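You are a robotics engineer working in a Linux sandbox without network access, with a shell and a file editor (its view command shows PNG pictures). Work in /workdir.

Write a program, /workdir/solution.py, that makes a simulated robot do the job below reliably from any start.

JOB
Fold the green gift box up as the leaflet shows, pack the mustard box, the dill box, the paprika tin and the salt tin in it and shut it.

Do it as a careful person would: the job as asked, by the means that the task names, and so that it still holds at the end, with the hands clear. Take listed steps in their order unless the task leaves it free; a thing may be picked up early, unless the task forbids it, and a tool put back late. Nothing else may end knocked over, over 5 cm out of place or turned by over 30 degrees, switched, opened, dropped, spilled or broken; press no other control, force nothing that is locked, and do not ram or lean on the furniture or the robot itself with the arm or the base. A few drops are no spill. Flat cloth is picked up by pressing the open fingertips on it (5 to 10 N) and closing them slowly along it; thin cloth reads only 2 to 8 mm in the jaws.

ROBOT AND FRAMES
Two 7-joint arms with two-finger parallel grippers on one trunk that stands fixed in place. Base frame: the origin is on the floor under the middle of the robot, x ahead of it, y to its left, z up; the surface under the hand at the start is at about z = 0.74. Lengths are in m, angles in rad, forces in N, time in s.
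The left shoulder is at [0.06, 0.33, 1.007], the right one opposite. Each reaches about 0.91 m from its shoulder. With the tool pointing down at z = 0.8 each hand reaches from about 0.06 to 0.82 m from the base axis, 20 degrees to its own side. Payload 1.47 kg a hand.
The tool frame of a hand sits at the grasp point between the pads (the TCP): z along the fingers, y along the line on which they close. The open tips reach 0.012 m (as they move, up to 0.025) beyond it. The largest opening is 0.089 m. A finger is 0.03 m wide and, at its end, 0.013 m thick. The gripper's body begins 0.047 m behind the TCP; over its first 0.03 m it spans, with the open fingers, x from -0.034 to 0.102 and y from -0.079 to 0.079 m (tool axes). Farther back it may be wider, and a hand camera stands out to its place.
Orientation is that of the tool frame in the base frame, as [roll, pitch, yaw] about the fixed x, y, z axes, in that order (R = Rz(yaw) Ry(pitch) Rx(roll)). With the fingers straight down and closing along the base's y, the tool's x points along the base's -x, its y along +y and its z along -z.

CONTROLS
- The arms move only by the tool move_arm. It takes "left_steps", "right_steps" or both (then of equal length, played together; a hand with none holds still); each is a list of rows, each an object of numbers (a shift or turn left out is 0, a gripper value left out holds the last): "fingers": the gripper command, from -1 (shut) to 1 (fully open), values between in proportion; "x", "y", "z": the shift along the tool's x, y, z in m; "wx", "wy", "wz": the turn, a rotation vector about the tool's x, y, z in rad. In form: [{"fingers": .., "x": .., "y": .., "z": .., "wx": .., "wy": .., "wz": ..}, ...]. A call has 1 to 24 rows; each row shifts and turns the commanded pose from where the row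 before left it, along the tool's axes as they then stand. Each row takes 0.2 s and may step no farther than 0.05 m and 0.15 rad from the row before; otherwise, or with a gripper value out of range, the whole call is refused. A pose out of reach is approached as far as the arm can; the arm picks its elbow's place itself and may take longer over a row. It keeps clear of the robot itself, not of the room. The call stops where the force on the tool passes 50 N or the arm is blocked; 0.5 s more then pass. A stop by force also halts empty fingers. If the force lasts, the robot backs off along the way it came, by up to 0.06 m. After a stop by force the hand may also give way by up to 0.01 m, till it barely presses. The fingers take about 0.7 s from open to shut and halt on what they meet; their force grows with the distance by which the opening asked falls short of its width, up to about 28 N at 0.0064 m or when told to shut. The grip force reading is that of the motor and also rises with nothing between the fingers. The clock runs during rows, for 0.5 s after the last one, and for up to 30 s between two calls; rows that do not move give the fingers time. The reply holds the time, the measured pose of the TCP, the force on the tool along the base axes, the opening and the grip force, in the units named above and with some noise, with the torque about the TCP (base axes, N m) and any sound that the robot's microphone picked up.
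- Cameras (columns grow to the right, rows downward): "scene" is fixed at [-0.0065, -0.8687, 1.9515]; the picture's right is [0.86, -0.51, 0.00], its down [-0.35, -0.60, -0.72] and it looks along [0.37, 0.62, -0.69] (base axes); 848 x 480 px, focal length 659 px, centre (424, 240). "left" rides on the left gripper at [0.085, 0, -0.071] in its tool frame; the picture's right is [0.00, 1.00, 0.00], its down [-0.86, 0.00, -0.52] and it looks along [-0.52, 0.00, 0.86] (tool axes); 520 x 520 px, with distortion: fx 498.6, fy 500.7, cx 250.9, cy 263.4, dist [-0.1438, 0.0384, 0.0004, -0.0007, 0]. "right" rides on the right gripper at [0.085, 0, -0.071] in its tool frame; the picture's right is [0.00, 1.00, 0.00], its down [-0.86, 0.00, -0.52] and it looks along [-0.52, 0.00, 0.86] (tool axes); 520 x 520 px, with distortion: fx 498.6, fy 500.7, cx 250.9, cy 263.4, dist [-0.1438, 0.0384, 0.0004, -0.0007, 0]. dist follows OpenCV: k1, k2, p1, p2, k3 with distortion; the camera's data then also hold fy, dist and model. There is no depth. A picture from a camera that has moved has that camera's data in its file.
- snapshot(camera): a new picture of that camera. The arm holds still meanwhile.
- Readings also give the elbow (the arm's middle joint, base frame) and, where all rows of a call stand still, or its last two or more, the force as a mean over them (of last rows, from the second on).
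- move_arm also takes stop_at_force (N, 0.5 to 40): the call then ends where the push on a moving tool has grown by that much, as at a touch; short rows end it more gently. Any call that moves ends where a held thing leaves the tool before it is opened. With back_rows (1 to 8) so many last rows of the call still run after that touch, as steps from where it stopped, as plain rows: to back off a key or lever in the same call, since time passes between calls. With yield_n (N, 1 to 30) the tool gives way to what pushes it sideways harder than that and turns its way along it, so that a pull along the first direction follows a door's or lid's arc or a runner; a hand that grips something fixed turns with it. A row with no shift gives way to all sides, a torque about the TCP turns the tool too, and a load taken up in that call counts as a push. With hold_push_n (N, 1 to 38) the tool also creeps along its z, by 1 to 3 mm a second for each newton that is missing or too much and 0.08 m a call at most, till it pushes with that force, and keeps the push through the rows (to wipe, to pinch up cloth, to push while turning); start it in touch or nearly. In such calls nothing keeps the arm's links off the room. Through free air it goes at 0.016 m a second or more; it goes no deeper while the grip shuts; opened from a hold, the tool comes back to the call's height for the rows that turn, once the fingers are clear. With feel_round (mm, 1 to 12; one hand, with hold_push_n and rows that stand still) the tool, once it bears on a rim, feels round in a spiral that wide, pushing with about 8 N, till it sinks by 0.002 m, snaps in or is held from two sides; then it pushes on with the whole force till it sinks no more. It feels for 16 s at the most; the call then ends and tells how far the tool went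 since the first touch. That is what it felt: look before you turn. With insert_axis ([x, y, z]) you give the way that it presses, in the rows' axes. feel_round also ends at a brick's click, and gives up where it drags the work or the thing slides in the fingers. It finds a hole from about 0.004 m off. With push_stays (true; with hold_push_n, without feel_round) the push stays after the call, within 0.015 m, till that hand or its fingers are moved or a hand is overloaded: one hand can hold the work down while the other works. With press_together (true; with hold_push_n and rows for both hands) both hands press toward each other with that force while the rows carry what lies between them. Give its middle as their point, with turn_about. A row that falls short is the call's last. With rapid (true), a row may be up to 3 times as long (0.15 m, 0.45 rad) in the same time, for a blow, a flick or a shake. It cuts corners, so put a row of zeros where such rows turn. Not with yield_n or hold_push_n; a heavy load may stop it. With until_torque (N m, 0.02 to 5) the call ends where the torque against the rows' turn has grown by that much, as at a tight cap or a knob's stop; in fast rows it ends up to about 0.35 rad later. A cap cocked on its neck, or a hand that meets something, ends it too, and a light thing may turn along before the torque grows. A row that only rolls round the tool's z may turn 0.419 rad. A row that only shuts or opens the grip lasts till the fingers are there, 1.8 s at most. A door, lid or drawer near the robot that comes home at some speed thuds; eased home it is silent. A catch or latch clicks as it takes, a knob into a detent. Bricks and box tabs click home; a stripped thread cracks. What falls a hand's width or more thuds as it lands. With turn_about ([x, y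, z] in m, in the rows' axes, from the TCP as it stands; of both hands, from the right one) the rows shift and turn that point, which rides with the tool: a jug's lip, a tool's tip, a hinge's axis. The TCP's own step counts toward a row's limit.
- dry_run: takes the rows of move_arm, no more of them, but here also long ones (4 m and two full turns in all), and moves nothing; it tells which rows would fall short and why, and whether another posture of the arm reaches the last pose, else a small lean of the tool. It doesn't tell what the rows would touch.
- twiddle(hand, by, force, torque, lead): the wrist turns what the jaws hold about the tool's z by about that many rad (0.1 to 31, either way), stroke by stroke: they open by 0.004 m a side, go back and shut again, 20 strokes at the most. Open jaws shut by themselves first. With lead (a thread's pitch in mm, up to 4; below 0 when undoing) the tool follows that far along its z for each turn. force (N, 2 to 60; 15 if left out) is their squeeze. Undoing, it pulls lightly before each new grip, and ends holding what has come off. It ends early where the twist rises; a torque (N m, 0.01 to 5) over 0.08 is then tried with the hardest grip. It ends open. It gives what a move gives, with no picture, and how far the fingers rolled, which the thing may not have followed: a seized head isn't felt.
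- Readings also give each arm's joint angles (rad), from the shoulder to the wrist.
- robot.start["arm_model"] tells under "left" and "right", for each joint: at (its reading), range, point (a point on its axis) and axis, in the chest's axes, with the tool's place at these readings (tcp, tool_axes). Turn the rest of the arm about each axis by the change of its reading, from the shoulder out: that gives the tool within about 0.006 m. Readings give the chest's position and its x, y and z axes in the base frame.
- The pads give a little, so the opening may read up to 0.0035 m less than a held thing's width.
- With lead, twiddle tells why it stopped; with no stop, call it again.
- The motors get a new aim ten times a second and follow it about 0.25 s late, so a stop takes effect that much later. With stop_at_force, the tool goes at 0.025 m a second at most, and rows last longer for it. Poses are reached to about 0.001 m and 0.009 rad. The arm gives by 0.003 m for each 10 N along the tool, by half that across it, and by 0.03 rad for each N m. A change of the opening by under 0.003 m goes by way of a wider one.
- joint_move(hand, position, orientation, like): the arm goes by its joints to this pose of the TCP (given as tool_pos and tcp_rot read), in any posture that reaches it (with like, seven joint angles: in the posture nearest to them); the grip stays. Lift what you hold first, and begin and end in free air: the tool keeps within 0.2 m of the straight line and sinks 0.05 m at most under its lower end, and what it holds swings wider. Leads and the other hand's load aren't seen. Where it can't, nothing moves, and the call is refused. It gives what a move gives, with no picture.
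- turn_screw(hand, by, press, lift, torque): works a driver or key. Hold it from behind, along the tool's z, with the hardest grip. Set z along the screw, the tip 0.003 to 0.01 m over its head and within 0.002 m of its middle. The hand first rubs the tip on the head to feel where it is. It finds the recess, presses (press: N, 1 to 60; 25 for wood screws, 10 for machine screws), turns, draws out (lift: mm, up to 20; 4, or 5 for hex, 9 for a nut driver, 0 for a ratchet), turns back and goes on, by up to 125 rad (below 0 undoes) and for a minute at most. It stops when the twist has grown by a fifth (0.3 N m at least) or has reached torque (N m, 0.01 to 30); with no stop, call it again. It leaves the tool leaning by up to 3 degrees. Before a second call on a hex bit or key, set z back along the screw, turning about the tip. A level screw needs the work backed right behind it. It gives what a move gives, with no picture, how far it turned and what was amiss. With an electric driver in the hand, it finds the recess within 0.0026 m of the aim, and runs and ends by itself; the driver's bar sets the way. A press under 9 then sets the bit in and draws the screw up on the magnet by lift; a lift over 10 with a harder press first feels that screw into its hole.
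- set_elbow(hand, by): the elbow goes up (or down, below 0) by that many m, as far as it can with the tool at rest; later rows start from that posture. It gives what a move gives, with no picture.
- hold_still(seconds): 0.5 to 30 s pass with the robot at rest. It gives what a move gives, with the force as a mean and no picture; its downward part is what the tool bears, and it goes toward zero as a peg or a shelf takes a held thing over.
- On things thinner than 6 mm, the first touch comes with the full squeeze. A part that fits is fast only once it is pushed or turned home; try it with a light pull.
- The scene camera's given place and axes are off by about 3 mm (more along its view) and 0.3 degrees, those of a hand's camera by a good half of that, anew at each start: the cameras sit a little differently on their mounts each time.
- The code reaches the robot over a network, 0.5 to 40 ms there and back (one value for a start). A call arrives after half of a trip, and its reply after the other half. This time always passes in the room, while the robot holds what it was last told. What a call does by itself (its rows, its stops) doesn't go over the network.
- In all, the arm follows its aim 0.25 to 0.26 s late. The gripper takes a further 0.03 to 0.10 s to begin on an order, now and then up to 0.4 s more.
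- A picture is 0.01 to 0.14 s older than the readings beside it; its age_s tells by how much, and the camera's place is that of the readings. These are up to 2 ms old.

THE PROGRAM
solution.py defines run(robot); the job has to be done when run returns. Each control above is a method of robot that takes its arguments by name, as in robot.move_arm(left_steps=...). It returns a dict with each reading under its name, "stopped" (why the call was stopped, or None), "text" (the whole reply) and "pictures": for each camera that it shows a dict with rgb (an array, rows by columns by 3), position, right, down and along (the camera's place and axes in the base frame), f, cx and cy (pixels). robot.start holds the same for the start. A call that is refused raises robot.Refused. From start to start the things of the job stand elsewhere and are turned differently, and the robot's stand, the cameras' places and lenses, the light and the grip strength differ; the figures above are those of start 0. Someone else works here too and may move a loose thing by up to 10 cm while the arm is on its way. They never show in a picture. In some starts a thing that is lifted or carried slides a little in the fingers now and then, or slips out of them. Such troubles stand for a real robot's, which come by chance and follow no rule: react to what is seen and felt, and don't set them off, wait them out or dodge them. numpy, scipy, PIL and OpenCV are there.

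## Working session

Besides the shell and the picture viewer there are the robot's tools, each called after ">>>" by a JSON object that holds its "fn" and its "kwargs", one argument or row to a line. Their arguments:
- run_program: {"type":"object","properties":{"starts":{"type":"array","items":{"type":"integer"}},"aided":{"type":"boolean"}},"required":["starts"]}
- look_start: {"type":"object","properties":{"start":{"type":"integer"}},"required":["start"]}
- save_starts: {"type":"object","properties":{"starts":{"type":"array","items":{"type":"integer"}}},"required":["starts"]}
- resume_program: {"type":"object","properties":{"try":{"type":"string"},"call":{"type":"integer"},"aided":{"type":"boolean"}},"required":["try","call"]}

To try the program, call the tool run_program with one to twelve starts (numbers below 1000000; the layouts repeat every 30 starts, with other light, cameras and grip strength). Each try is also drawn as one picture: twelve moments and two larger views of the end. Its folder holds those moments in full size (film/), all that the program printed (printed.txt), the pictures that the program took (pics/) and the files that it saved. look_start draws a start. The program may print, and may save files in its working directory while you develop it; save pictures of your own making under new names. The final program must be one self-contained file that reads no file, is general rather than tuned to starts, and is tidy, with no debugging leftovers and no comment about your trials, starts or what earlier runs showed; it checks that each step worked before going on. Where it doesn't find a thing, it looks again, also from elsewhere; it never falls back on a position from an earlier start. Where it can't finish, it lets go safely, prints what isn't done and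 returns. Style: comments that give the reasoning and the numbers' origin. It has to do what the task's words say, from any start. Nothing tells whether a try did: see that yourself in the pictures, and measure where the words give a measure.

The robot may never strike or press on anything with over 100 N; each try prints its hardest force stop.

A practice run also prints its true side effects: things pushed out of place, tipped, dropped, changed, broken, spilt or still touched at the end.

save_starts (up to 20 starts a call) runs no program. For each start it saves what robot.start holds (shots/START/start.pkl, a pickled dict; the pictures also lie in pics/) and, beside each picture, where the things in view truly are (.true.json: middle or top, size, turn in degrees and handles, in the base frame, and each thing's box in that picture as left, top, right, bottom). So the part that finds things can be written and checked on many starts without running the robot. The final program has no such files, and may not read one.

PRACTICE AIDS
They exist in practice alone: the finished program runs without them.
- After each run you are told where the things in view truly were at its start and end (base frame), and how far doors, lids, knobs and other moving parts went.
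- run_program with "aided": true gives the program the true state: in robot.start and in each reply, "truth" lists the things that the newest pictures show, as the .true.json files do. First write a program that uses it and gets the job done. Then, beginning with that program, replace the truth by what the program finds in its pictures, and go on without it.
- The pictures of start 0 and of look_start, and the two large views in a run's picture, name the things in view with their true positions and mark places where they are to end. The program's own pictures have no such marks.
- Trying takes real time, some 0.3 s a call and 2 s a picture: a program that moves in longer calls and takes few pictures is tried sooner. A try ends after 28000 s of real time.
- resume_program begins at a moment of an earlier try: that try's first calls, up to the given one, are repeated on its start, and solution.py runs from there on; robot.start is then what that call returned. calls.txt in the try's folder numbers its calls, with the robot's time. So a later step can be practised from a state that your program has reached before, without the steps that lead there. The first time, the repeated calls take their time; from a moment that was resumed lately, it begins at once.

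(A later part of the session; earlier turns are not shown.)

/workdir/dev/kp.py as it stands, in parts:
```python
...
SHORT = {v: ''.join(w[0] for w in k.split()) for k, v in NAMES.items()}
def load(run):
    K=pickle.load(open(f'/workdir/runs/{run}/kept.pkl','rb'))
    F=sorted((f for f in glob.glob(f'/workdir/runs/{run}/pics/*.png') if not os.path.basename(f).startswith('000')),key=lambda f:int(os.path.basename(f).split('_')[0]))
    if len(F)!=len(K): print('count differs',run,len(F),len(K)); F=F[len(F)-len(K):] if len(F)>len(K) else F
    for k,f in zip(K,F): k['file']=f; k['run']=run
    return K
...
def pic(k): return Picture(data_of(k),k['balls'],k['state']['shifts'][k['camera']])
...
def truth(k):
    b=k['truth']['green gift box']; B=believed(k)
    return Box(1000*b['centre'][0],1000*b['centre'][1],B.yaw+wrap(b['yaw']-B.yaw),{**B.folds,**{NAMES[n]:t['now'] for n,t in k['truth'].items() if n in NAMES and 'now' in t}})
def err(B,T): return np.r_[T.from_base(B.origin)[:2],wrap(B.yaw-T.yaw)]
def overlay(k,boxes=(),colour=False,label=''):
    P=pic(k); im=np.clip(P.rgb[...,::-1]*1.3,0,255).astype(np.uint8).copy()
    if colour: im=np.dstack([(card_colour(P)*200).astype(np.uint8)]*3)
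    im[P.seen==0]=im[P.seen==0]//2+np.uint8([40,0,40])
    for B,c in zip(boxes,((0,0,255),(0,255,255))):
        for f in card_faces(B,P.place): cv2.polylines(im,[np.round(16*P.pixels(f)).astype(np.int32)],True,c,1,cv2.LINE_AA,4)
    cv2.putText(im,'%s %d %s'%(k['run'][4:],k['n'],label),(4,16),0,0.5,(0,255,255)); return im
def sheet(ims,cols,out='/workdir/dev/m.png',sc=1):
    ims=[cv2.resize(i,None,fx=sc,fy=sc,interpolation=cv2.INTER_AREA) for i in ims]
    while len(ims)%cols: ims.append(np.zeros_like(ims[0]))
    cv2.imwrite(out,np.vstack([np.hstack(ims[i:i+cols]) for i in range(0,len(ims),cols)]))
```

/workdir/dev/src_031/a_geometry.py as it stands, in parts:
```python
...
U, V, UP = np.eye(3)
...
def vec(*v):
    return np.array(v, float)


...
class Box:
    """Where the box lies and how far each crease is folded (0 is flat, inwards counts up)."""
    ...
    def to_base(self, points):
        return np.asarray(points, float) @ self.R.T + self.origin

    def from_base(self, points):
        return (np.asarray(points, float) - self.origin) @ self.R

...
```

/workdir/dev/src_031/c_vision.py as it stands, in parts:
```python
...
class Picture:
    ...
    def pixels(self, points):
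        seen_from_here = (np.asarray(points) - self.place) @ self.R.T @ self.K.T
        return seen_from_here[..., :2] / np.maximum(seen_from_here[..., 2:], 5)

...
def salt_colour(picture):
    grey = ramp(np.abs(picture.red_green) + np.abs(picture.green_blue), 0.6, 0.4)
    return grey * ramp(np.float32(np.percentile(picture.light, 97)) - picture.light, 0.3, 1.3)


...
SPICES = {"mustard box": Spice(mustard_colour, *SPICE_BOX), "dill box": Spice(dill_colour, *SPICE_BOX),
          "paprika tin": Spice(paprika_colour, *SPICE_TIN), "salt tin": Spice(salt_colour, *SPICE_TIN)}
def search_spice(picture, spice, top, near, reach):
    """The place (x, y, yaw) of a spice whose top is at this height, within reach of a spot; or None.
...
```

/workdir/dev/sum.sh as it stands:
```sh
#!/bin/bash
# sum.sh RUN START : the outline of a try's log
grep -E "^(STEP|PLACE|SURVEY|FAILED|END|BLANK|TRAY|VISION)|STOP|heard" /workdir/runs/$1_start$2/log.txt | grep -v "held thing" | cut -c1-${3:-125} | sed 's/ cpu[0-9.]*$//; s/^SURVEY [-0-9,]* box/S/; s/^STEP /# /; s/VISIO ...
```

```bash
cd /workdir && for s in 20 29; do dev/sum.sh 033 $s; done
```

```text
 | BLANK 603,129,-89 box -1,0,0,0 edge 435.0 [ 2.   1.5 -4.4] [ 0.2 -1.7 -0.6] | TRAY [ 691.2 -274.5  165. ] m 0,2 d -1,0 p -1,1 s -1,1
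# raise the front wall call 18 |  row 4 (left hand): the force on the tool passed its limit at 50 N (the readings are from  |  row 4 (left hand): the force on the tool passed its limit at 50 N (the readings are from  | S 3,1,1,0 fw=87(87) lfe=-14(-12) rfe=-13(-12)
# lift the back wall call 50 | PLACE 530,140,0 | S 0,0,0,0  | S -1,0,0,0 bw=36(36)
# crease the back wall call 81 | S -1,0,0,0 bw=91(93) l=-29(-33) lbe=-43(-44) rbe=-42(-44)
# fold in the left ears call 101 | PLACE 530,140,-90 | S 0,0,0,0 l=-40(-35) | S 0,-1,0,0 lfe=87(86) lbe=87(85) l=-35(-37)
# fold in the right ears call 134 | S 2,2,0,0 rfe=87(87) rbe=87(86) l=-37(-38)
# lift the right side wall call 159 | S 2,1,0,0 row=41(?) l=-40(-38)
# roll the right side wall over the ears call 173 |  click, click | S 1,2,0,0 row=90(?) rwt=90(?) riw=90(99) l=-40(-38)
# lift the left side wall call 187 | S -2,-1,0,0 low=40(?) l=-40(-38)
# roll the left side wall over the ears call 207 |  click, click | S -1,-1,0,0 low=88(?) lwt=90(?) liw=90(99) l=-40(-38) | S -1,-1,0,0 low=88(?) lwt=90(?) liw=90(99) l=-39(-38)
# pack the mustard box call 226 | S 0,2,0,0 l=-40(-38)
# pack the dill box call 242 | S 1,2,0,0 l=-40(-38)
# pack the paprika tin call 257 | S 1,2,0,0 l=-40(-38)
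# pack the salt tin call 272 | S 0,2,0,0 l=-40(-38) | FAILED the salt tin does not stay where it was seen | S 0,1,0,0 l=-40(-38)
# bend the lid's wings and tuck flap call 305 | S 2,2,0,0 llw=106(103) rlw=104(104) tf=61(61) l=6(6)
# shut the lid call 340 | S -1,-1,0,0 l=47(46) tf=52(52) llw=58(103) rlw=104(103) | VERR None {('wing', -1): 102.9} | S 0,0,0,0 l=50(49) tf=55(52) llw=61(103) rlw=103(103) | VERR None {('wing', -1): 102.8} | S 3,-2,0,0 l=51(51) tf=54(53) llw=62(103) rlw=103(103) | VERR None {('wing', -1): 102.8} | S -3,0,0,0 l=53(51) tf=59(53) llw=-9(103) rlw=103(103) | VERR None {('wing', -1): 102.7} | END
 | BLANK 598,102,-66 box 0,0,0,0 edge 486.0 [ 1.6 -0.5 -0.2] [ 1.9  3.  -2.7] | TRAY [ 701.2 -278.    54. ] m -1,0 d -1,0 p -1,1 s -1,1
# raise the front wall call 18 | S 0,0,0,0 fw=88(88) lfe=-20(-20) rfe=-20(-20)
# lift the back wall call 47 | PLACE 581,140,0 | S 0,-1,0,0  | S 1,-1,0,0 bw=36(36)
# crease the back wall call 78 | S -2,0,0,0 bw=92(93) l=-29(-34) lbe=-41(-44) rbe=-46(-44)
# fold in the left ears call 98 | PLACE 561,140,-90 | S 0,-1,0,0 l=-38(-34) | S 0,0,0,0 lfe=87(87) lbe=87(87) l=-38(-38)
# fold in the right ears call 132 | S 1,0,0,0 rfe=87(88) rbe=87(88) l=-39(-39)
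# lift the right side wall call 157 | S 0,0,0,0 row=43(?) l=-39(-39)
# roll the right side wall over the ears call 171 | S 1,-1,0,0 row=89(?) rwt=90(?) riw=90(99) l=-41(-39) |  click, click | S 1,-1,0,0 row=89(?) rwt=90(?) riw=90(97) l=-41(-39)
# lift the left side wall call 191 | S 1,-1,0,0 low=42(?) l=-41(-39)
# roll the left side wall over the ears call 211 |  click, click | S 0,0,0,0 low=89(?) lwt=90(?) liw=90(99) l=-41(-39) | S 0,0,0,0 low=89(?) lwt=90(?) liw=90(99) l=-41(-39)
# pack the mustard box call 230 | S 0,0,0,0 l=-41(-38) | S 1,-1,0,0 l=-41(-38)
# pack the dill box call 258 | S 0,-1,0,0 l=-40(-38)
# pack the paprika tin call 274 | S 0,-1,0,0 l=-41(-38)
# pack the salt tin call 290 | S 1,0,0,0 l=-41(-38)
# bend the lid's wings and tuck flap call 306 | PLACE 561,140,-90 | S 0,-1,0,0 l=-40(-38) | S 1,-5,1,0 llw=103(103) rlw=105(104) tf=60(60) l=8(7)
# shut the lid call 349 | S 1,0,0,0 l=45(46) tf=59(55) llw=62(103) rlw=105(103) | VERR None {('wing', -1): 103.0} | S 0,1,0,0 l=48(49) tf=60(55) llw=63(103) rlw=103(103) | VERR None {('wing', -1): 102.9} | S 1,0,0,0 l=49(50) tf=59(55) llw=63(103) rlw=103(103) | VERR None {('wing', -1): 102.8} | S 0,-1,0,0 l=50(51) tf=58(56) llw=64(103) rlw=103(103) | VERR None {('wing', -1): 102.8} | END
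```

```bash
cd /workdir/dev && cat > t_salt.py <<'E'
from kp import *
ims=[]
for run in ('033_start0','033_start6','033_start20','033_start29','033_start13'):
    K=load(run)
    ks=[k for k in K if k['step']=='pack the salt tin' and 'done' in k['via']]
    k=ks[0]; P=pic(k); B=Box(*k['result'])
    slot=B.to_base(vec(33,2,3+27))
    c=P.pixels(slot+9*UP).astype(int)
    x0,y0=max(c[0]-130,0),max(c[1]-130,0)
    im=np.clip(P.rgb[...,::-1],0,255).astype(np.uint8)[y0:y0+260,x0:x0+260]
    col=np.dstack([(salt_colour(P)*255).astype(np.uint8)]*3)[y0:y0+260,x0:x0+260]
    ims.append((cv2.resize(im,(300,300)),cv2.resize(col,(300,300))))
    print(run, np.percentile(P.light,97), search_spice(P,SPICES['salt tin'],slot[2]+9,slot,12), B.from_base(1000*np.array(k['truth']['salt tin']['centre'])) if 'salt tin' in k['truth'] else None)
sheet([a for a,b in ims]+[b for a,b in ims],5)
E
OMP_NUM_THREADS=1 python t_salt.py
```

```text
033_start0 4.9000664 None [33.2  3.1 30. ]
033_start6 5.101705 None [33.1  0.6 30. ]
033_start20 4.6278095 None [32.3  2.5 30. ]
033_start29 4.871141 [577.2  71.3  37. ] [33.3  1.8 30. ]
033_start13 5.551068 [486.2 104.   86. ] [33.   2.8 30. ]
```

View /workdir/dev/m.png

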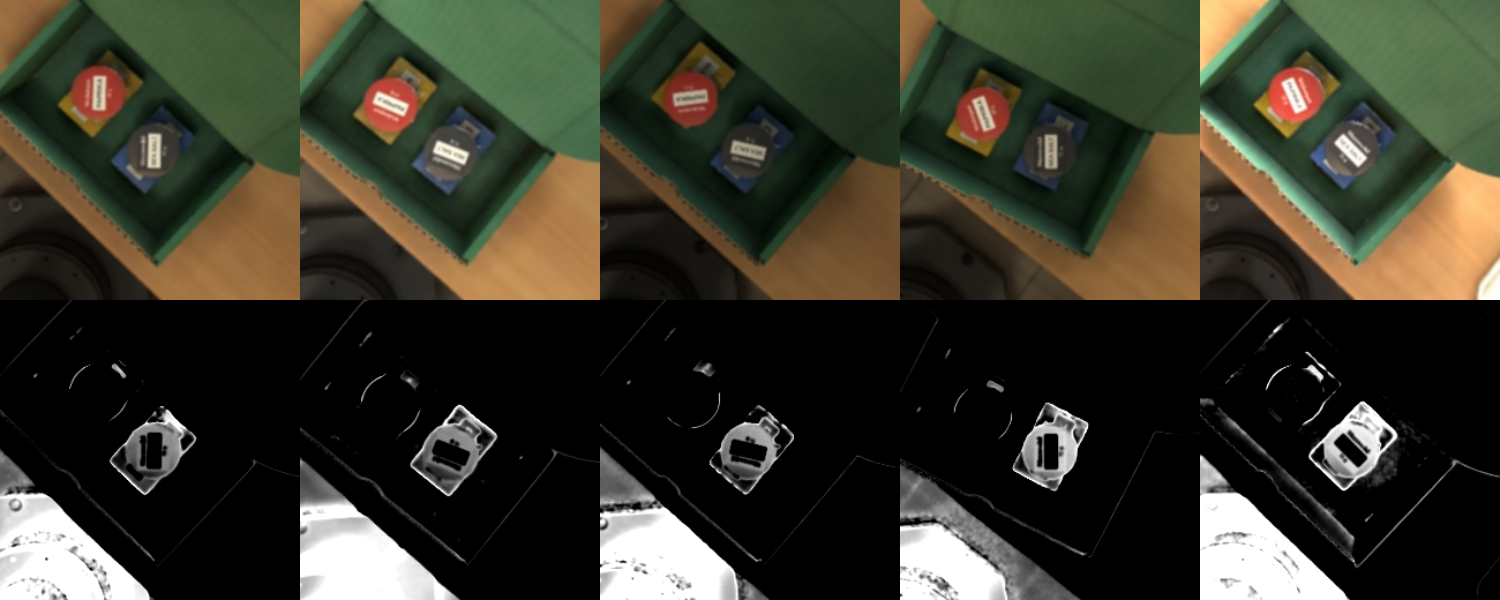

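```bash
cd /workdir/runs && awk '/STEP pack the mustard/,/STEP pack the dill/' 033_start6/log.txt | cut -c1-150; awk '/STEP raise/,/STEP lift the back/' 033_start0/log.txt | cut -c1-130
```

```text
STEP pack the mustard box call 243 cpu57
244 t532 move<travel:1526 l -283,-152,289 F 0,-1,0 o89 H23 box -1,-1,0,0 
245 t537 move<travel:1526 r 359,145,154 F 0,0,1 o60 H-0 box 18,-1,3,0 rlw=-2
246 t538 move<travel:1526 r 385,165,79 F 1,0,0 o60 H0 box 18,-1,3,0 
247 snap right picture_<take 
248 t540 move<take:1526 r 378,161,44 F 0,-1,0 o60 H-0 box 18,-1,3,0 m@426,162,13/0
249 t541 move<take:1526 r 375,160,24 F 3,-3,14 o62 H-0 box 18,-1,3,0 
250 t542 move<grip:1526 r 373,163,24 F 0,1,16 o0 H1 box 18,-1,3,0 m@413,190,13/0
FAILED the mustard box is not in the fingers
   TEXT stopped in row 3 (right hand): the held thing left the tool; the commanded pose is now the measured one
   STOP stopped in row 3 (right hand): the held thing left the tool; the commanded pose is now the measured 
251 t543 move<withdraw:0 r 381,163,54 F 0,1,2 o0 H-1 box 18,-1,3,0 m@416,185,13/0
252 t544 move<withdraw:0 r 393,167,110 F 0,0,0 o0 H-0 box 18,-1,3,0 
253 t549 move<travel:0 r 21,44,411 F 1,1,-1 o89 H-0 box 18,-1,3,0 
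254 snap right picture_<look_at 
SURVEY 530,137,-87 box -2,0,0,0 l=-41(-38) cpu0.5
255 t551 move<travel:1526 r 21,22,316 F -1,0,1 o89 H-1 box -2,0,0,0 
256 snap right picture_<look_at 
257 t557 move<travel:1526 r 346,45,315 F -1,0,0 o89 H1 box -2,0,0,0 
258 snap right picture_<look_at 
259 t564 move<travel:1526 r 419,168,78 F 0,0,0 o59 H0 box -2,0,0,0 
260 snap right picture_<take 
261 t566 move<take:1526 r 414,166,44 F 0,0,1 o59 H-0 box -2,0,0,0 
262 t567 move<take:1526 r 408,164,14 F 1,0,1 o59 H-0 box -2,0,0,0 
263 t569 move<grip:1526 r 407,164,12 F 0,1,0 o42 H0 box -2,0,0,0 
264 t570 move<act:1531 r 408,163,86 F 0,1,0 o42 H-0 box -2,0,0,0 m@406,162,87/0
265 t576 move<travel:1532 r 113,57,212 F 0,1,0 o42 H-0 box -2,0,0,0 m@115,58,213/21
266 t580 move<travel:1532 r -34,3,87 F -1,0,-1 o42 H-1 box -2,0,0,0 m@-34,5,88/12
267 snap right picture_<act 
268 t581 move<put_down:1537 r -33,4,23 F 0,0,0 o42 H0 box -2,0,0,0 m@-33,5,24/12
269 t583 touch<put_down:1537 r -34,3,15 F 0,-1,0 o42 H1 box -2,0,0,0 m@-33,4,16/12
270 t584 move<grip:1537 r -33,2,16 F -1,1,0 o51 H-0 box -2,0,0,0 m@-34,4,12/0
271 t586 move<put_down:1537 r -32,2,100 F 1,0,0 o51 H-1 box -2,0,0,0 
272 t591 move<travel:0 r 16,41,413 F 0,-1,-1 o89 H-1 box -2,0,0,0 
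273 snap right picture_<look_at 
SURVEY 531,137,-87 box -2,0,0,0 l=-41(-38) cpu0.4
STEP pack the dill box call 273 cpu65
STEP raise the front wall call 18 cpu18
19 t62 move<travel:1205 r 94,46,52 F 0,0,0 o0 H-1 box -1,0,0,0 
20 snap right picture_<reach 
21 t63 move<reach:1205 r 67,28,16 F -1,0,0 o0 H0 box -1,0,0,0 
   TEXT right_still pressing with: 29.5
22 t66 push<hold_down:1205 r 68,26,12 F 3,2,32 o0 H0 box -1,0,0,0 
23 t69 move<travel:1206 l 44,-141,64 F 0,0,0 o0 H32 box -1,0,0,0 
24 t70 move<reach:1206 l 45,-143,13 F 0,0,0 o0 H33 box -1,0,0,0 
25 t70 move<find_edge:1209 l 45,-141,5 F 0,0,0 o0 H33 box -1,0,0,0 
   TEXT stopped in row 4 (left hand): the force on the tool changed by as much as was asked; the commanded pose now lies on the ro
26 t72 touch<find_edge:1209 l 46,-142,0 F -1,0,0 o0 H32 box -1,0,0,0 
27 t74 push<find_edge:1209 l 46,-134,0 F 0,-1,0 o0 H33 box -1,0,0,0 
28 t75 push<find_edge:1209 l 45,-133,1 F 1,-14,2 o0 H32 box -1,0,-1,0 
29 t77 push<lift_edge:1210 l 45,-132,11 F 0,-11,-1 o0 H31 box -1,0,-1,0 fw=10
30 t78 push<lift_edge:1210 l 45,-119,32 F 0,-1,-1 o0 H32 box -1,1,-1,0 fw=5
FAILED the front wall's edge has slipped off the fingers
31 t80 move<withdraw:0 l 47,-119,131 F 0,0,-1 o0 H32 box -1,1,-1,0 
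32 t81 move<withdraw:0 r 129,46,59 F 1,0,0 o0 H0 box 13,-3,-1,0 
33 t85 move<travel:0 r 696,-60,275 F -1,0,0 o0 H-0 box 13,-3,-1,0 
34 t87 move<travel:0 l -5,-51,314 F 0,0,1 o89 H-0 box 13,-3,-1,0 
35 snap left picture_<look_at 
SURVEY 525,232,-98 box 0,-1,0,0 fw=2(5) lfe=0(-0) rfe=1(0) cpu0.8
36 t97 move<travel:1205 l -189,-171,289 F 1,0,-1 o89 H1 box 0,-1,0,0 
37 t102 move<travel:1205 r 91,46,53 F 0,0,-1 o0 H0 box 0,-1,0,0 
38 snap right picture_<reach 
39 t103 move<reach:1205 r 66,30,15 F 0,0,0 o0 H-1 box 0,-1,0,0 
40 t106 push<hold_down:1205 r 67,28,12 F 3,3,31 o0 H0 box 0,-1,0,0 
41 t109 move<travel:1206 l 42,-139,60 F 0,0,0 o0 H31 box 0,-1,0,0 
42 t110 move<reach:1206 l 43,-139,11 F 0,0,1 o0 H31 box 0,-1,0,0 
43 t111 move<find_edge:1209 l 44,-140,5 F 0,-1,0 o0 H31 box 0,-1,0,0 
44 t112 touch<find_edge:1209 l 46,-141,0 F 0,0,0 o0 H30 box 0,-1,0,0 
45 t114 push<find_edge:1209 l 45,-133,0 F 0,1,0 o0 H31 box 0,-1,0,0 
46 t116 push<find_edge:1209 l 45,-133,0 F -2,-13,2 o0 H30 box 0,-1,0,0 
47 t117 push<lift_edge:1210 l 45,-131,12 F 0,-11,0 o0 H31 box 0,0,0,0 fw=16
48 t118 push<lift_edge:1210 l 45,-123,29 F -1,-8,-1 o0 H32 box 0,0,0,0 fw=34
49 t119 move<act:1211 l 46,-134,25 F 0,0,-1 o0 H32 box 0,0,0,0 fw=11
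50 t120 move<act:1213 l 44,-138,1 F 0,0,0 o0 H32 box 0,0,0,0 
51 t122 push<act:1214 l 44,-132,1 F 1,-1,0 o0 H31 box 0,0,0,0 
52 t123 push<act:1215 l 44,-132,2 F 0,-8,1 o0 H32 box 0,0,0,0 
53 t124 push<lift_edge:1216 l 44,-126,17 F -1,-6,0 o0 H32 box 0,0,0,0 fw=28
54 t126 push<lift_edge:1216 l 44,-117,31 F 0,-7,1 o0 H31 box 0,0,0,0 fw=43
55 t129 move<act:1217 l 42,-40,39 F 0,-4,1 o0 H32 box -1,0,0,0 fw=132
56 t131 move<act:1219 l 40,-15,29 F -1,-16,12 o0 H29 box -3,7,-3,0 fw=153 rfe=-45 lfe=-45
57 t137 wait<press_down_to:1220 l 39,-7,30 F 1,-2,6 o0 H29 box -3,7,-3,0 rfe=-52 lfe=-52
58 t139 move<act:1221 l 39,-44,109 F 1,0,0 o0 H31 box -3,7,-3,0 fw=89 rfe=-27 lfe=-27
59 t141 move<withdraw:1224 r 129,52,62 F 0,0,1 o0 H-0 box 12,2,-3,0 
60 t144 move<travel:0 r 685,-58,274 F -1,0,-1 o0 H0 box 12,2,-3,0 
61 t146 move<travel:0 l -5,-29,346 F 0,1,0 o89 H-0 box 12,2,-3,0 
62 snap left picture_<look_at 
SURVEY 527,220,-101 box 0,-1,0,0 fw=89(89) lfe=-26(-27) rfe=-28(-27) cpu1.1
STEP lift the back wall call 62 cpu34
```

```bash
cd /workdir/runs && for s in 13 20 29; do echo == $s; awk '/STEP shut/,/SURVEY/' 033_start$s/log.txt | cut -c1-150; done
```

```text
== 13
STEP shut the lid call 359 cpu65
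360 t778 move<travel:1677 r 26,95,75 F 0,0,1 o0 H-0 box 0,0,0,0 
361 snap right picture_<reach 
362 t780 move<reach:1677 r -7,80,40 F 1,1,0 o0 H0 box 0,0,0,0 
363 t780 move<act:1678 r -7,72,40 F 0,1,0 o0 H-0 box 0,-1,1,0 
364 t785 move<travel:1679 l -1,44,245 F 0,0,0 o56 H0 box 0,-1,1,0 
365 t786 move<reach:1679 l 0,43,194 F 0,0,1 o56 H0 box 0,-1,1,0 
366 t791 move<act:1682 l 0,-21,89 F -1,-3,3 o57 H2 box 0,0,1,0 l=64 tf=111
367 t792 move<act:1682 l 0,-23,85 F 0,-2,3 o57 H0 box 0,0,1,0 l=66 tf=108
368 t794 move<act:1684 l 0,-49,70 F -1,0,3 o89 H-0 box 2,-4,1,0 p@-32,-5,30/0 l=81 tf=97
369 t795 touch<act:1685 l 0,-50,62 F -1,0,3 o89 H-0 box 2,-4,1,0 l=90 tf=90
370 t796 move<withdraw:1687 l 0,-51,141 F 0,0,0 o88 H0 box 2,-4,1,0 
371 t797 move<act:1688 r 26,94,75 F 0,1,0 o0 H0 box 2,-4,1,0 
372 t803 move<travel:0 r 575,-96,275 F -1,-1,0 o0 H0 box 2,-4,1,0 
373 t807 move<travel:0 l -147,-108,299 F 0,0,0 o88 H-0 box 2,-4,1,0 
374 snap left picture_<look_at 
SURVEY 482,131,-90 box 0,0,0,0 l=92(90) tf=90(89) llw=103(103) rlw=104(?) cpu1.2
== 20
STEP shut the lid call 340 cpu67
341 t748 move<travel:1677 r 27,96,75 F 0,1,0 o0 H0 box 2,2,0,0 
342 snap right picture_<reach 
343 t749 move<reach:1677 r -7,81,39 F 1,1,0 o0 H0 box 2,2,0,0 
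344 t750 move<act:1678 r -6,72,40 F -1,0,1 o0 H-0 box 2,-1,0,0 m@-40,4,12/0 d@36,-5,12/0 p@-32,-4,30/0 s@32,-8,30/0
345 t754 move<travel:1679 l 1,50,246 F 0,1,0 o56 H-1 box 2,-1,0,0 
346 t755 move<reach:1679 l 0,50,196 F -1,1,0 o56 H0 box 2,-1,0,0 
347 t760 move<act:1682 l 1,-21,90 F 0,-3,2 o57 H1 box 3,1,1,0 lwt=80 l=63 tf=110
348 t761 move<act:1682 l 1,-23,86 F 1,-2,2 o57 H-0 box 3,1,1,0 l=65 tf=107
349 t762 move<act:1684 l 0,-49,71 F -2,0,3 o89 H-1 box 3,-3,1,0 l=81 tf=62
350 t764 touch<act:1685 l 0,-48,67 F -2,0,4 o90 H0 box 3,-3,1,0 l=84 tf=49
351 t765 move<withdraw:1687 l 1,-50,146 F 0,0,0 o89 H0 box 3,-7,1,0 m@-39,-3,12/0 d@38,-10,12/0 p@-31,-10,30/0 s@34,-13,30/0 l=46 tf=52
352 t766 move<act:1688 r 27,95,75 F -1,0,-1 o0 H0 box 3,-7,1,0 
353 t773 move<travel:0 r 534,-95,281 F 0,-1,-2 o0 H0 box 3,-7,1,0 
354 t774 move<travel:0 r 573,-145,273 F -1,0,0 o0 H-1 box 3,-7,1,0 
355 t778 move<travel:0 l -148,-103,302 F 1,0,-1 o89 H1 box 3,-7,1,0 
356 snap left picture_<look_at 
SURVEY 515,129,-89 box -1,-1,0,0 l=47(46) tf=52(52) llw=58(103) rlw=104(103) cpu3.3
== 29
STEP shut the lid call 349 cpu62
350 t748 move<travel:1677 r 82,95,75 F 0,0,0 o0 H1 box 1,-5,1,0 
351 snap right picture_<reach 
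352 t749 move<reach:1677 r 48,80,41 F 0,-1,0 o0 H-0 box 1,-5,1,0 
353 t750 move<act:1678 r 48,72,41 F 0,1,0 o0 H-0 box 1,-5,1,0 
354 t753 move<travel:1679 l 55,41,244 F 0,1,0 o56 H-0 box 1,-5,1,0 
355 t754 move<reach:1679 l 55,41,194 F 0,1,1 o56 H0 box 1,-5,1,0 
356 t760 move<act:1682 l 55,-22,85 F -1,-2,2 o57 H0 box 1,-1,2,0 m@-34,-4,12/0 d@34,-1,12/0 p@-33,-3,30/0 s@33,-4,30/0 l=58 tf=110
357 t762 move<act:1684 l 55,-48,71 F -2,1,4 o89 H0 box 1,-3,1,0 d@34,-4,12/0 l=81 tf=63
358 t763 touch<act:1685 l 55,-46,65 F -2,2,7 o90 H-0 box 1,-3,1,0 l=85 tf=55
359 t764 move<withdraw:1687 l 55,-50,140 F 0,0,-1 o89 H0 box 1,-7,-1,0 m@-34,-8,12/0 d@35,-8,12/0 p@-32,-7,30/0 s@34,-11,30/0 l=46
360 t766 move<act:1688 r 81,95,75 F 1,0,0 o0 H0 box 1,-7,-1,0 
361 t770 move<travel:0 r 579,-185,275 F 0,0,0 o0 H0 box 1,-7,-1,0 
362 t774 move<travel:0 l -145,-107,299 F -1,-1,0 o89 H1 box 1,-7,-1,0 liw=99
363 snap left picture_<look_at 
SURVEY 563,137,-92 box 1,0,0,0 l=45(46) tf=59(55) llw=62(103) rlw=105(103) cpu1.4
```

```bash
cd /workdir/runs && for s in 20; do echo == $s; awk '/STEP bend/,/STEP shut/' 033_start$s/log.txt | cut -c1-170; done; grep -h "@" 033_start29/log.txt | tail -8 | cut -c1-170;  grep -h "@" 033_start13/log.txt | tail -8 | cut -c1-170
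```

```text
== 20
STEP bend the lid's wings and tuck flap call 305 cpu66
306 t669 move<travel:1614 r 142,76,191 F -1,0,0 o59 H1 box 0,1,0,0 
307 t671 move<travel:1614 r 148,110,129 F 1,0,0 o59 H0 box 0,1,0,0 
308 snap right picture_<reach 
309 t673 move<reach:1614 r 75,98,112 F 0,-1,0 o59 H0 box 0,1,0,0 
310 t674 move<grip:1615 r 71,97,112 F -1,0,0 o3 H-0 box 0,1,0,0 l=-40
311 t676 move<act:1616 r 77,57,129 F -1,0,1 o3 H0 box 5,2,0,1 m@-36,12,14/1 d@40,3,13/1 p@-29,4,31/1 s@37,1,31/1 l=-2
312 t682 move<travel:1618 l -164,77,148 F 0,1,0 o38 H-1 box 6,2,0,1 
313 t683 move<travel:1618 l -164,97,139 F 0,0,0 o38 H-1 box 6,2,0,1 
314 t684 move<reach:1618 l -126,98,128 F 0,0,1 o38 H-2 box 6,2,0,1 
315 t689 move<fold_wing:1618 l -63,52,128 F -1,0,1 o11 H-0 box 6,1,1,1 m@-35,9,13/1 d@41,0,13/1 p@-28,1,31/1 s@37,-2,31/1 llw=158
316 t690 move<fold_wing:1618 l -63,55,128 F -2,0,0 o6 H-1 box 7,1,1,1 llw=172
317 t691 move<grip:1619 r 77,57,129 F 1,0,-1 o38 H-0 box 7,0,1,1 rlw=1
318 t693 move<withdraw:1620 r 157,57,151 F 0,1,0 o38 H-0 box 7,0,1,1 
319 t694 move<travel:1621 r 168,99,139 F 1,1,0 o38 H-0 box 7,1,1,1 
320 t696 move<reach:1621 r 126,96,129 F 0,0,0 o38 H1 box 7,1,1,1 
321 t701 move<fold_wing:1621 r 63,52,128 F 0,1,0 o12 H0 box 6,-1,0,1 m@-35,6,13/1 d@40,-4,13/1 p@-28,-3,31/1 s@37,-7,31/1 rlw=165
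322 t702 move<fold_wing:1621 r 63,55,128 F 1,-1,-1 o8 H0 box 6,0,0,1 rlw=172
323 t703 move<leave_lid:1622 l -62,39,129 F -2,0,0 o89 H0 box 6,0,0,1 llw=103
324 t704 move<withdraw:1622 l -168,38,157 F 0,1,0 o89 H-1 box 6,0,0,1 
325 t710 move<travel:1624 l -40,68,254 F 0,1,0 o0 H-1 box 6,0,0,1 
326 t711 move<travel:1624 l -15,85,264 F 0,-1,0 o0 H1 box 6,0,0,1 
327 t712 move<reach:1624 l -14,85,215 F 0,0,0 o0 H-0 box 6,0,0,1 
328 t715 move<act:1625 l -14,31,170 F -1,1,4 o0 H0 box 7,0,1,0 l=-1 tf=106
329 t720 wait<act:1626 l -14,31,170 F -1,1,4 o0 H-1 box 7,0,1,0 
330 t721 move<act:1627 l -15,48,208 F 0,0,-1 o0 H-0 box 7,0,0,0 l=-2 tf=61
331 t722 move<withdraw:1629 l -15,49,297 F 1,0,-1 o0 H-0 box 7,0,0,0 
332 t725 move<travel:1630 l -309,-137,277 F 0,1,0 o0 H0 box 6,0,0,1 
333 t728 move<act:1632 r 62,13,112 F -1,-1,1 o8 H0 box 5,-1,0,0 fw=87 l=37
334 t732 wait<act:1633 r 62,13,112 F 0,0,2 o8 H-1 box 5,-1,0,0 
335 t734 move<act:1634 r 62,40,127 F 1,-1,0 o8 H0 box 5,1,0,1 l=10
336 t736 move<leave_lid:1636 r 62,24,123 F 0,-1,0 o88 H0 box 3,-1,-1,0 m@-39,5,12/0 d@37,-6,12/0 p@-31,-3,30/0 s@33,-9,30/0 l=6 rlw=104
337 t737 move<withdraw:1636 r 168,17,150 F 1,0,0 o88 H1 box 3,-1,-1,0 
338 t743 move<travel:0 r 154,-71,362 F 1,0,-1 o88 H0 box 3,-1,-1,0 
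339 t744 move<travel:0 r 155,-75,378 F 1,0,1 o88 H1 box 3,-1,-1,0 
340 snap right picture_<look_at 
SURVEY 521,133,-90 box 2,2,0,0 llw=106(103) rlw=104(104) tf=61(61) l=6(6) cpu1.0
STEP shut the lid call 340 cpu67
372 t795 move<act:1684 l 31,-49,70 F -1,2,1 o89 H-0 box 0,-3,0,0 m@-36,-3,12/0 d@34,-3,12/0 p@-34,-3,30/0 s@33,-5,30/0 l=82 tf=63
386 t827 move<act:1682 l 1,-23,89 F 0,-6,2 o57 H-0 box 2,5,0,0 m@-34,5,12/0 d@36,6,12/0 p@-32,5,30/0 s@35,5,30/0 l=77 tf=83
388 t830 move<act:1684 l 0,-49,70 F 0,-1,2 o90 H0 box 0,-3,1,0 m@-36,-4,12/0 d@35,-1,12/0 p@-34,-3,30/0 s@34,-3,30/0 l=82 tf=63
390 t832 move<withdraw:1687 l 0,-50,141 F 0,0,1 o89 H-1 box 0,-5,0,0 d@34,-4,12/0 p@-35,-6,30/0 l=50
399 t852 move<act:1678 r -7,72,41 F 0,0,-1 o0 H-0 box 0,-1,0,0 m@-37,-2,12/0 s@33,-1,30/0
402 t862 move<act:1682 l 2,-22,91 F 0,-7,1 o57 H-1 box 2,6,0,0 m@-34,6,12/0 d@37,8,12/0 p@-32,7,30/0 s@36,6,30/0 l=77 tf=82
404 t864 move<act:1684 l 0,-50,70 F 0,0,2 o89 H0 box 0,-3,0,0 m@-37,-3,12/0 d@35,-1,12/0 p@-35,-3,30/0 s@33,-3,30/0 l=82 tf=63
406 t867 move<withdraw:1687 l 0,-51,139 F 1,0,1 o89 H1 box -1,-6,0,0 m@-38,-6,12/0 d@34,-4,12/0 l=51
318 t682 move<travel:1532 r 34,1,85 F 0,0,-2 o46 H-0 box 1,-2,0,0 s@34,3,89/0
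320 t684 move<put_down:1537 r 34,1,38 F 1,-1,0 o46 H0 box 1,-2,0,0 s@34,2,42/0
321 t686 touch<put_down:1537 r 34,2,26 F 1,1,1 o46 H1 box 1,-2,0,0 s@34,3,30/0
331 t708 move<act:1616 r 75,57,129 F 0,1,6 o3 H-0 box 4,1,0,0 m@-30,4,12/0 d@37,6,12/0 p@-30,5,30/0 s@37,5,30/0 l=-0
337 t723 move<grip:1619 r 77,57,129 F -1,0,0 o38 H-1 box 6,0,1,0 p@-27,4,30/0
341 t732 move<fold_wing:1621 r 62,53,129 F 0,2,0 o9 H0 box 5,-2,0,0 m@-29,-1,12/0 d@38,0,12/0 p@-28,-1,30/0 s@38,-1,30/0 rlw=169
356 t767 move<leave_lid:1636 r 62,25,122 F 0,-1,-1 o89 H0 box 4,2,-1,0 p@-30,2,30/0 rlw=104 l=7
368 t794 move<act:1684 l 0,-49,70 F -1,0,3 o89 H-0 box 2,-4,1,0 p@-32,-5,30/0 l=81 tf=97
```

```bash
cd /workdir/runs && awk '/STEP roll the right/,/STEP lift the left/' 033_start0/log.txt | cut -c1-140 | grep -v "snap\|travel"; echo; awk '/STEP roll the right/,/END/' 033_start16/log.txt | cut -c1-140 | grep -v "snap\|travel" | head -50
```

```text
STEP roll the right side wall over the ears call 186 cpu50
188 t423 move<reach:1408 r 248,-21,45 F 0,0,1 o56 H24 box -1,-1,0,0 
189 t428 move<follow:1409 r 100,-21,85 F 2,0,0 o57 H24 box -1,-1,0,0 rfe=90 row=90 rwt=24 riw=12 rbe=90
190 t429 move<follow:1410 r 77,-23,56 F 1,-1,1 o62 H24 box -1,-1,0,0 rwt=76 riw=9
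191 t431 move<follow:1415 r 77,-22,40 F -3,-1,2 o51 H24 box -1,-1,0,0 rwt=99 riw=14
192 t433 move<follow:1416 r 83,-21,29 F -2,1,0 o41 H24 box -1,-1,0,0 riw=38
193 t437 wait<act:1417 r 83,-21,30 F -2,1,1 o40 H24 box -1,-1,0,0 
194 t439 move<follow:1418 r 89,-22,22 F -3,-1,0 o28 H23 box -1,-1,0,0 riw=60
195 t440 move<follow:1419 r 93,-23,29 F -4,-1,2 o15 H25 box 0,-1,0,0 rwt=72 riw=100
196 t442 move<grip:1420 r 95,-22,29 F 0,-3,2 o10 H24 box 0,0,0,0 rwt=68 riw=112
197 t444 move<grip:1421 r 95,-22,32 F 0,0,-1 o50 H24 box 0,0,0,0 rwt=69 riw=109
198 t445 move<withdraw:1423 r 94,-21,103 F 0,0,0 o50 H24 box 0,0,0,0 
SURVEY 482,298,-90 box -1,-1,0,0 row=90(?) rwt=90(?) riw=90(109) l=-42(-38) cpu0.8
VISION-ERR None {('inner', 1): 109.3}
202 t453 move<reach:1426 r 94,-24,70 F 0,0,0 o0 H24 box 0,0,0,0 
203 t455 push<act:1429 r 95,-25,65 F 2,-2,13 o0 H22 box 0,0,0,0 
204 t457 push<act:1429 r 95,-25,65 F 1,-2,20 o0 H23 box 0,0,0,0 
205 t458 move<withdraw:1430 r 100,-29,117 F 0,1,-2 o0 H23 box 0,0,0,0 
SURVEY 483,299,-90 box 0,-2,0,0 row=89(?) rwt=87(?) riw=107(109) l=-42(-38) cpu1.0
209 t466 move<reach:1412 r 140,-23,68 F 0,0,-1 o89 H24 box 0,-2,0,0 
210 t470 move<follow:1413 r 75,-21,53 F 0,-1,0 o62 H21 box 0,-2,0,0 
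211 t472 move<follow:1415 r 77,-22,38 F 0,-1,0 o52 H22 box 0,-2,0,0 
212 t474 move<follow:1416 r 82,-22,28 F -1,1,0 o40 H22 box 0,-2,0,0 
213 t478 wait<act:1417 r 82,-22,28 F 0,-1,1 o40 H22 box 0,-2,0,0 
214 t480 move<follow:1418 r 89,-21,24 F 0,-1,0 o26 H22 box 0,-2,0,0 
215 t482 move<follow:1419 r 95,-21,27 F -1,2,-1 o12 H23 box 0,-2,0,0 
216 t483 move<grip:1420 r 95,-22,27 F 2,0,1 o10 H23 box 0,-2,0,0 rwt=68 riw=112
217 t484 move<grip:1421 r 95,-22,30 F -1,1,0 o49 H22 box 0,-2,0,0 rwt=69 riw=110
218 t485 move<withdraw:1423 r 93,-21,100 F 0,-1,0 o49 H23 box 0,-2,0,0 
SURVEY 482,299,-90 box -1,-1,0,0 row=89(?) rwt=90(?) riw=90(110) l=-42(-38) cpu0.7
VISION-ERR None {('inner', 1): 109.5}
222 t492 move<reach:1426 r 92,-21,71 F 0,0,0 o0 H24 box 0,0,0,0 
223 t495 push<act:1429 r 94,-22,65 F 1,1,13 o0 H24 box 0,0,0,0 
224 t497 push<act:1429 r 94,-22,65 F 0,-1,22 o0 H21 box 0,0,0,0 
225 t498 move<withdraw:1430 r 97,-24,118 F -1,-1,0 o0 H23 box 0,0,0,0 
SURVEY 482,299,-90 box -1,-1,0,0 row=89(?) rwt=87(?) riw=107(109) l=-43(-38) cpu1.0
229 t507 move<reach:1412 r 141,-20,68 F 0,0,0 o89 H22 box -1,-1,0,0 
230 t510 move<follow:1413 r 77,-22,55 F 0,0,0 o61 H23 box -1,-1,0,0 
231 t513 move<follow:1415 r 78,-21,39 F 0,-1,0 o51 H22 box -1,-1,0,0 
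232 t514 move<follow:1416 r 84,-22,28 F 0,1,1 o40 H23 box -1,-1,0,0 
233 t519 wait<act:1417 r 84,-22,28 F 0,0,1 o40 H23 box -1,-1,0,0 
234 t520 move<follow:1418 r 89,-22,22 F -1,0,1 o27 H22 box -1,-1,0,0 
235 t522 move<follow:1419 r 95,-22,27 F 0,0,0 o11 H22 box -1,-1,0,0 
236 t523 move<grip:1420 r 94,-22,27 F 2,-2,0 o10 H23 box -1,-1,0,0 riw=111
237 t524 move<grip:1421 r 95,-22,29 F 1,-1,0 o50 H22 box -1,-1,0,0 rwt=76 riw=103
238 t526 move<withdraw:1423 r 91,-23,100 F 1,0,0 o50 H23 box -1,-1,0,0 
SURVEY 482,299,-90 box -1,-1,0,0 row=89(?) rwt=90(?) riw=90(102) l=-43(-38) cpu0.9
242 t534 move<reach:1426 r 93,-22,70 F 0,0,0 o0 H22 box -1,-1,0,0 
   TEXT heard: click, click
243 t536 push<act:1429 r 94,-23,64 F 0,-1,11 o0 H22 box -1,-1,0,0 rwt=81 riw=98
244 t537 move<withdraw:1430 r 98,-25,122 F 0,0,0 o0 H22 box -1,-1,0,0 
SURVEY 483,299,-90 box -1,-2,0,0 row=89(?) rwt=90(?) riw=90(98) l=-42(-38) cpu1.0
STEP lift the left side wall call 246 cpu57

STEP roll the right side wall over the ears call 171 cpu45
173 t395 move<reach:1408 r 250,-24,45 F 0,-1,0 o56 H22 box 0,-1,0,0 
174 t399 move<follow:1409 r 99,-22,84 F 2,0,0 o56 H23 box 0,-1,0,0 rbe=90 row=90 rfe=90 rwt=26 riw=12
175 t401 move<follow:1410 r 76,-22,56 F 2,1,2 o63 H23 box 0,-1,0,0 rwt=68 riw=17
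176 t405 move<follow:1415 r 76,-22,40 F 0,0,2 o51 H22 box 0,-1,0,0 bw=91 row=89 rwt=74 riw=43
177 t406 move<follow:1416 r 81,-22,29 F -2,0,0 o41 H23 box 0,-1,0,0 row=87 rwt=85 riw=52
178 t411 wait<act:1417 r 81,-22,29 F -2,-1,1 o41 H23 box 0,-1,0,0 
179 t413 move<follow:1418 r 89,-21,23 F -2,-1,-1 o27 H23 box 0,-1,0,0 row=89 rwt=92 riw=66
180 t415 move<follow:1419 r 95,-21,28 F 0,-1,1 o12 H24 box 0,-1,0,0 row=90 rwt=70 riw=108
181 t416 move<grip:1420 r 96,-21,28 F 4,-2,0 o10 H22 box 0,-1,0,0 riw=111
182 t418 move<grip:1421 r 96,-21,30 F 0,0,-1 o50 H23 box 0,-1,0,0 riw=109
183 t419 move<withdraw:1423 r 93,-22,102 F 0,1,0 o50 H23 box 0,-1,0,0 
SURVEY 479,300,-91 box 0,-1,0,0 row=89(?) rwt=90(?) riw=90(109) l=-40(-38) cpu0.9
VISION-ERR None {('inner', 1): 109.4}
187 t428 move<reach:1426 r 93,-22,70 F 0,0,1 o0 H23 box 0,0,0,0 
188 t430 push<act:1429 r 94,-22,66 F 0,1,11 o0 H22 box 0,0,0,0 
189 t432 push<act:1429 r 94,-22,65 F 0,-1,20 o0 H21 box 0,0,0,0 
190 t433 move<withdraw:1430 r 100,-25,117 F 1,0,0 o0 H24 box 0,0,0,0 
SURVEY 479,300,-91 box 0,-1,0,0 row=89(?) rwt=88(?) riw=107(109) l=-40(-38) cpu1.3
194 t442 move<reach:1412 r 142,-21,69 F 0,1,0 o89 H23 box 0,-1,0,0 
195 t445 move<follow:1413 r 77,-22,54 F 0,-1,0 o62 H23 box 0,-1,0,0 
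196 t447 move<follow:1415 r 76,-22,38 F 0,0,1 o52 H23 box 0,-1,0,0 
197 t448 move<follow:1416 r 83,-22,28 F -1,0,0 o40 H23 box 0,-1,0,0 row=86 rfe=89 rwt=52 riw=91
198 t453 wait<act:1417 r 82,-22,28 F -1,0,1 o40 H23 box 0,-1,0,0 rwt=53 riw=89
199 t454 move<follow:1418 r 90,-22,23 F -1,0,0 o27 H23 box 0,-1,0,0 row=88 rwt=64 riw=96
200 t456 move<follow:1419 r 95,-23,27 F -2,0,0 o12 H23 box 0,-1,0,0 row=90 rwt=70 riw=108
201 t457 move<grip:1420 r 95,-23,27 F -1,0,0 o10 H24 box 0,-1,0,0 rwt=68 riw=112
202 t458 move<grip:1421 r 96,-22,30 F 0,0,0 o50 H23 box 0,-1,0,0 row=87 rwt=66 riw=84
203 t459 move<withdraw:1423 r 93,-22,100 F 0,-1,0 o50 H23 box 0,-1,0,0 rbe=88 row=52 rfe=88 rwt=50 riw=65
SURVEY 479,300,-91 box 0,-1,0,0 row=52(?) rwt=90(?) riw=90(?) l=-40(-38) cpu1.0
SURVEY 480,300,-91 box 0,-2,0,0 row=52(?) rwt=89(?) riw=90(?) l=-40(-38) cpu0.9
209 t470 move<reach:1412 r 143,-21,69 F 0,0,0 o88 H23 box 0,-2,0,0 
210 t474 move<follow:1413 r 76,-22,54 F 2,1,1 o62 H23 box 0,-2,0,0 row=82
211 t476 move<follow:1415 r 76,-22,39 F 2,0,0 o52 H22 box 0,-2,0,0 row=86 rfe=89 rwt=53 riw=68
212 t478 move<follow:1416 r 82,-22,28 F 1,0,0 o40 H22 box 0,-2,0,0 rwt=57 riw=84
213 t482 wait<act:1417 r 82,-22,28 F 0,0,0 o40 H23 box 0,-2,0,0 
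214 t485 move<follow:1418 r 89,-23,23 F -1,-1,0 o27 H23 box 0,-2,0,0 rbe=89 row=88 rwt=64 riw=95
215 t486 move<follow:1419 r 95,-23,28 F -1,-1,0 o11 H22 box 0,-2,0,0 row=90 rwt=69 riw=110
216 t487 move<grip:1420 r 95,-23,28 F 1,-1,0 o10 H21 box 0,-2,1,0 riw=112
217 t488 move<grip:1421 r 95,-23,31 F 0,0,0 o50 H21 box 0,-2,1,0 row=87 rwt=66 riw=82
218 t489 move<withdraw:1423 r 93,-23,101 F 0,1,1 o50 H23 box 0,-2,1,0 rbe=88 row=52 rfe=88 rwt=50 riw=66
SURVEY 480,300,-91 box 0,-2,1,0 row=52(?) rwt=90(?) riw=90(?) l=-40(-38) cpu1.1
SURVEY 480,300,-91 box 0,-2,1,0 row=52(?) rwt=90(?) riw=90(?) l=-40(-38) cpu0.7
224 t499 move<reach:1412 r 142,-21,68 F -1,0,0 o89 H23 box 0,-2,1,0 
225 t503 move<follow:1413 r 77,-23,55 F 1,0,0 o62 H22 box 0,-2,1,0 row=81
226 t505 move<follow:1415 r 77,-22,39 F 0,-1,0 o52 H22 box 0,-2,1,0 row=86 rfe=89 rwt=54 riw=68
227 t507 move<follow:1416 r 83,-21,28 F -1,0,0 o40 H22 box 0,-2,1,0 rwt=52 riw=90
228 t511 wait<act:1417 r 83,-21,28 F -1,0,1 o40 H23 box 0,-2,1,0 rwt=53 riw=88
229 t513 move<follow:1418 r 90,-22,22 F -1,0,0 o27 H21 box 0,-2,1,0 rbe=89 row=88 rwt=64 riw=96
230 t514 move<follow:1419 r 95,-22,27 F -3,1,0 o12 H23 box 0,-2,1,0 row=90 rwt=70 riw=108
```

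```bash
cd /workdir/dev && cat > t_lid.py <<'E'
from kp import *
ims=[]
for run,step in (('033_start20','shut the lid'),('033_start29','shut the lid'),('033_start13','shut the lid'),('033_start29',"bend the lid's wings and tuck flap"),('033_start20',"bend the lid's wings and tuck flap"),('033_start0',"pack the dill box")):
    K=load(run)
    k=[k for k in K if k['step']==step and 'done' in k['via']][0]
    B=Box(*k['result']); T=truth(k)
    ims.append(overlay(k,[B]))
    print(run,step,err(B,T),' '.join('%s=%.0f/%.0f'%(SHORT[c],B.folds.get(c,0),T.folds.get(c,0)) for c in SHORT))
sheet(ims,3)
E
OMP_NUM_THREADS=1 python t_lid.py
```

```text
033_start20 shut the lid [ 1.3  1.3 -0.2] fw=87/87 bw=91/91 l=47/46 tf=52/52 lfe=87/90 lbe=87/90 llw=58/103 low=88/90 lwt=90/80 liw=90/99 rfe=87/90 rbe=87/90 rlw=104/103 row=90/90 rwt=90/81 riw=90/99
033_start29 shut the lid [-0.8  0.4 -0.1] fw=88/90 bw=92/91 l=45/46 tf=59/55 lfe=87/90 lbe=87/90 llw=62/103 low=89/90 lwt=90/80 liw=90/99 rfe=87/90 rbe=87/90 rlw=105/103 row=89/90 rwt=90/82 riw=90/97Traceback (most recent call last):
  File "/workdir/dev/t_lid.py", line 6, in <module>
    B=Box(*k['result']); T=truth(k)
           ~^^^^^^^^^^
KeyError: 'result'
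```

View /workdir/dev/m.png

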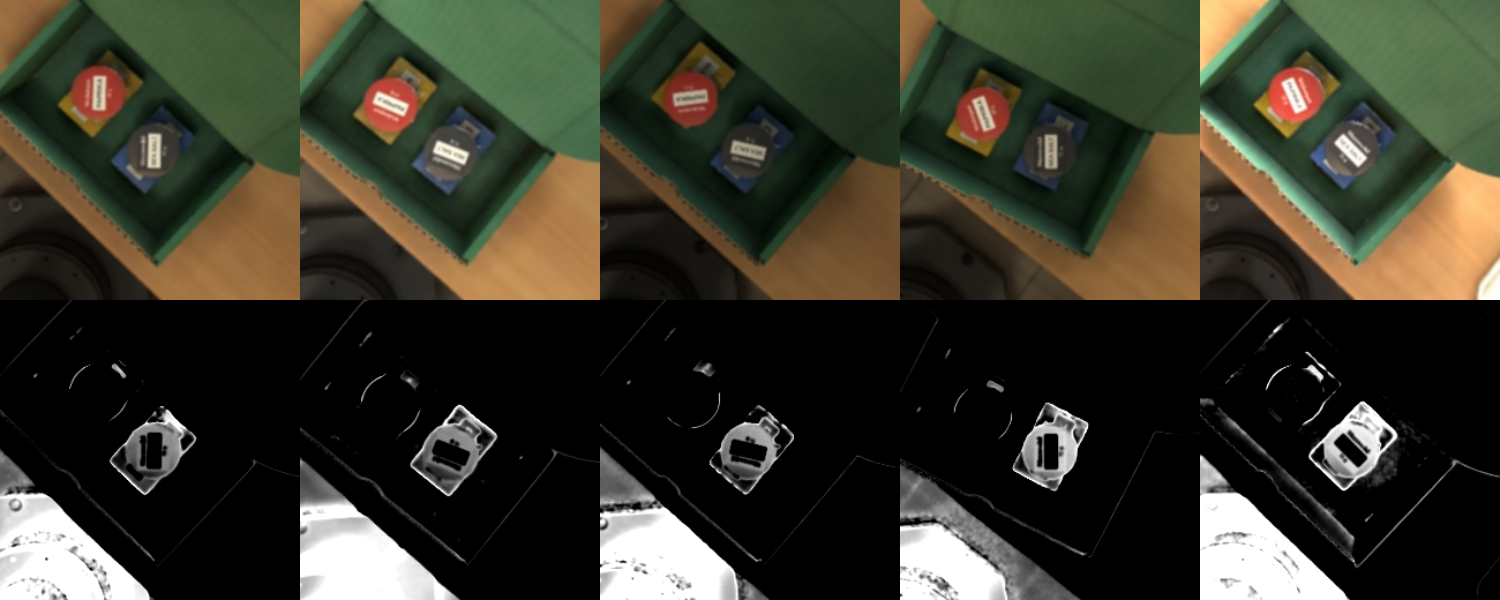

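```bash
cd /workdir/dev && sed -i "s/B=Box(\*k\['result'\])/B=Box(*k['result']) if 'result' in k else truth(k)/" t_lid.py && OMP_NUM_THREADS=1 python t_lid.py | cut -c1-100
```

```text
033_start20 shut the lid [ 1.3  1.3 -0.2] fw=87/87 bw=91/91 l=47/46 tf=52/52 lfe=87/90 lbe=87/90 llw
033_start29 shut the lid [-0.8  0.4 -0.1] fw=88/90 bw=92/91 l=45/46 tf=59/55 lfe=87/90 lbe=87/90 llw
033_start13 shut the lid [0. 0. 0.] fw=89/89 bw=91/91 l=90/90 tf=89/89 lfe=90/90 lbe=90/90 llw=103/1
033_start29 bend the lid's wings and tuck flap [-0.8  5.2 -0.6] fw=88/90 bw=92/91 l=8/7 tf=60/60 lfe
033_start20 bend the lid's wings and tuck flap [-1.9 -1.9  0.3] fw=87/87 bw=91/91 l=6/6 tf=61/61 lfe
033_start0 pack the dill box [ 1.1  1.5 -0. ] fw=89/90 bw=92/90 l=-42/-38 tf=0/0 lfe=87/90 lbe=87/90
```

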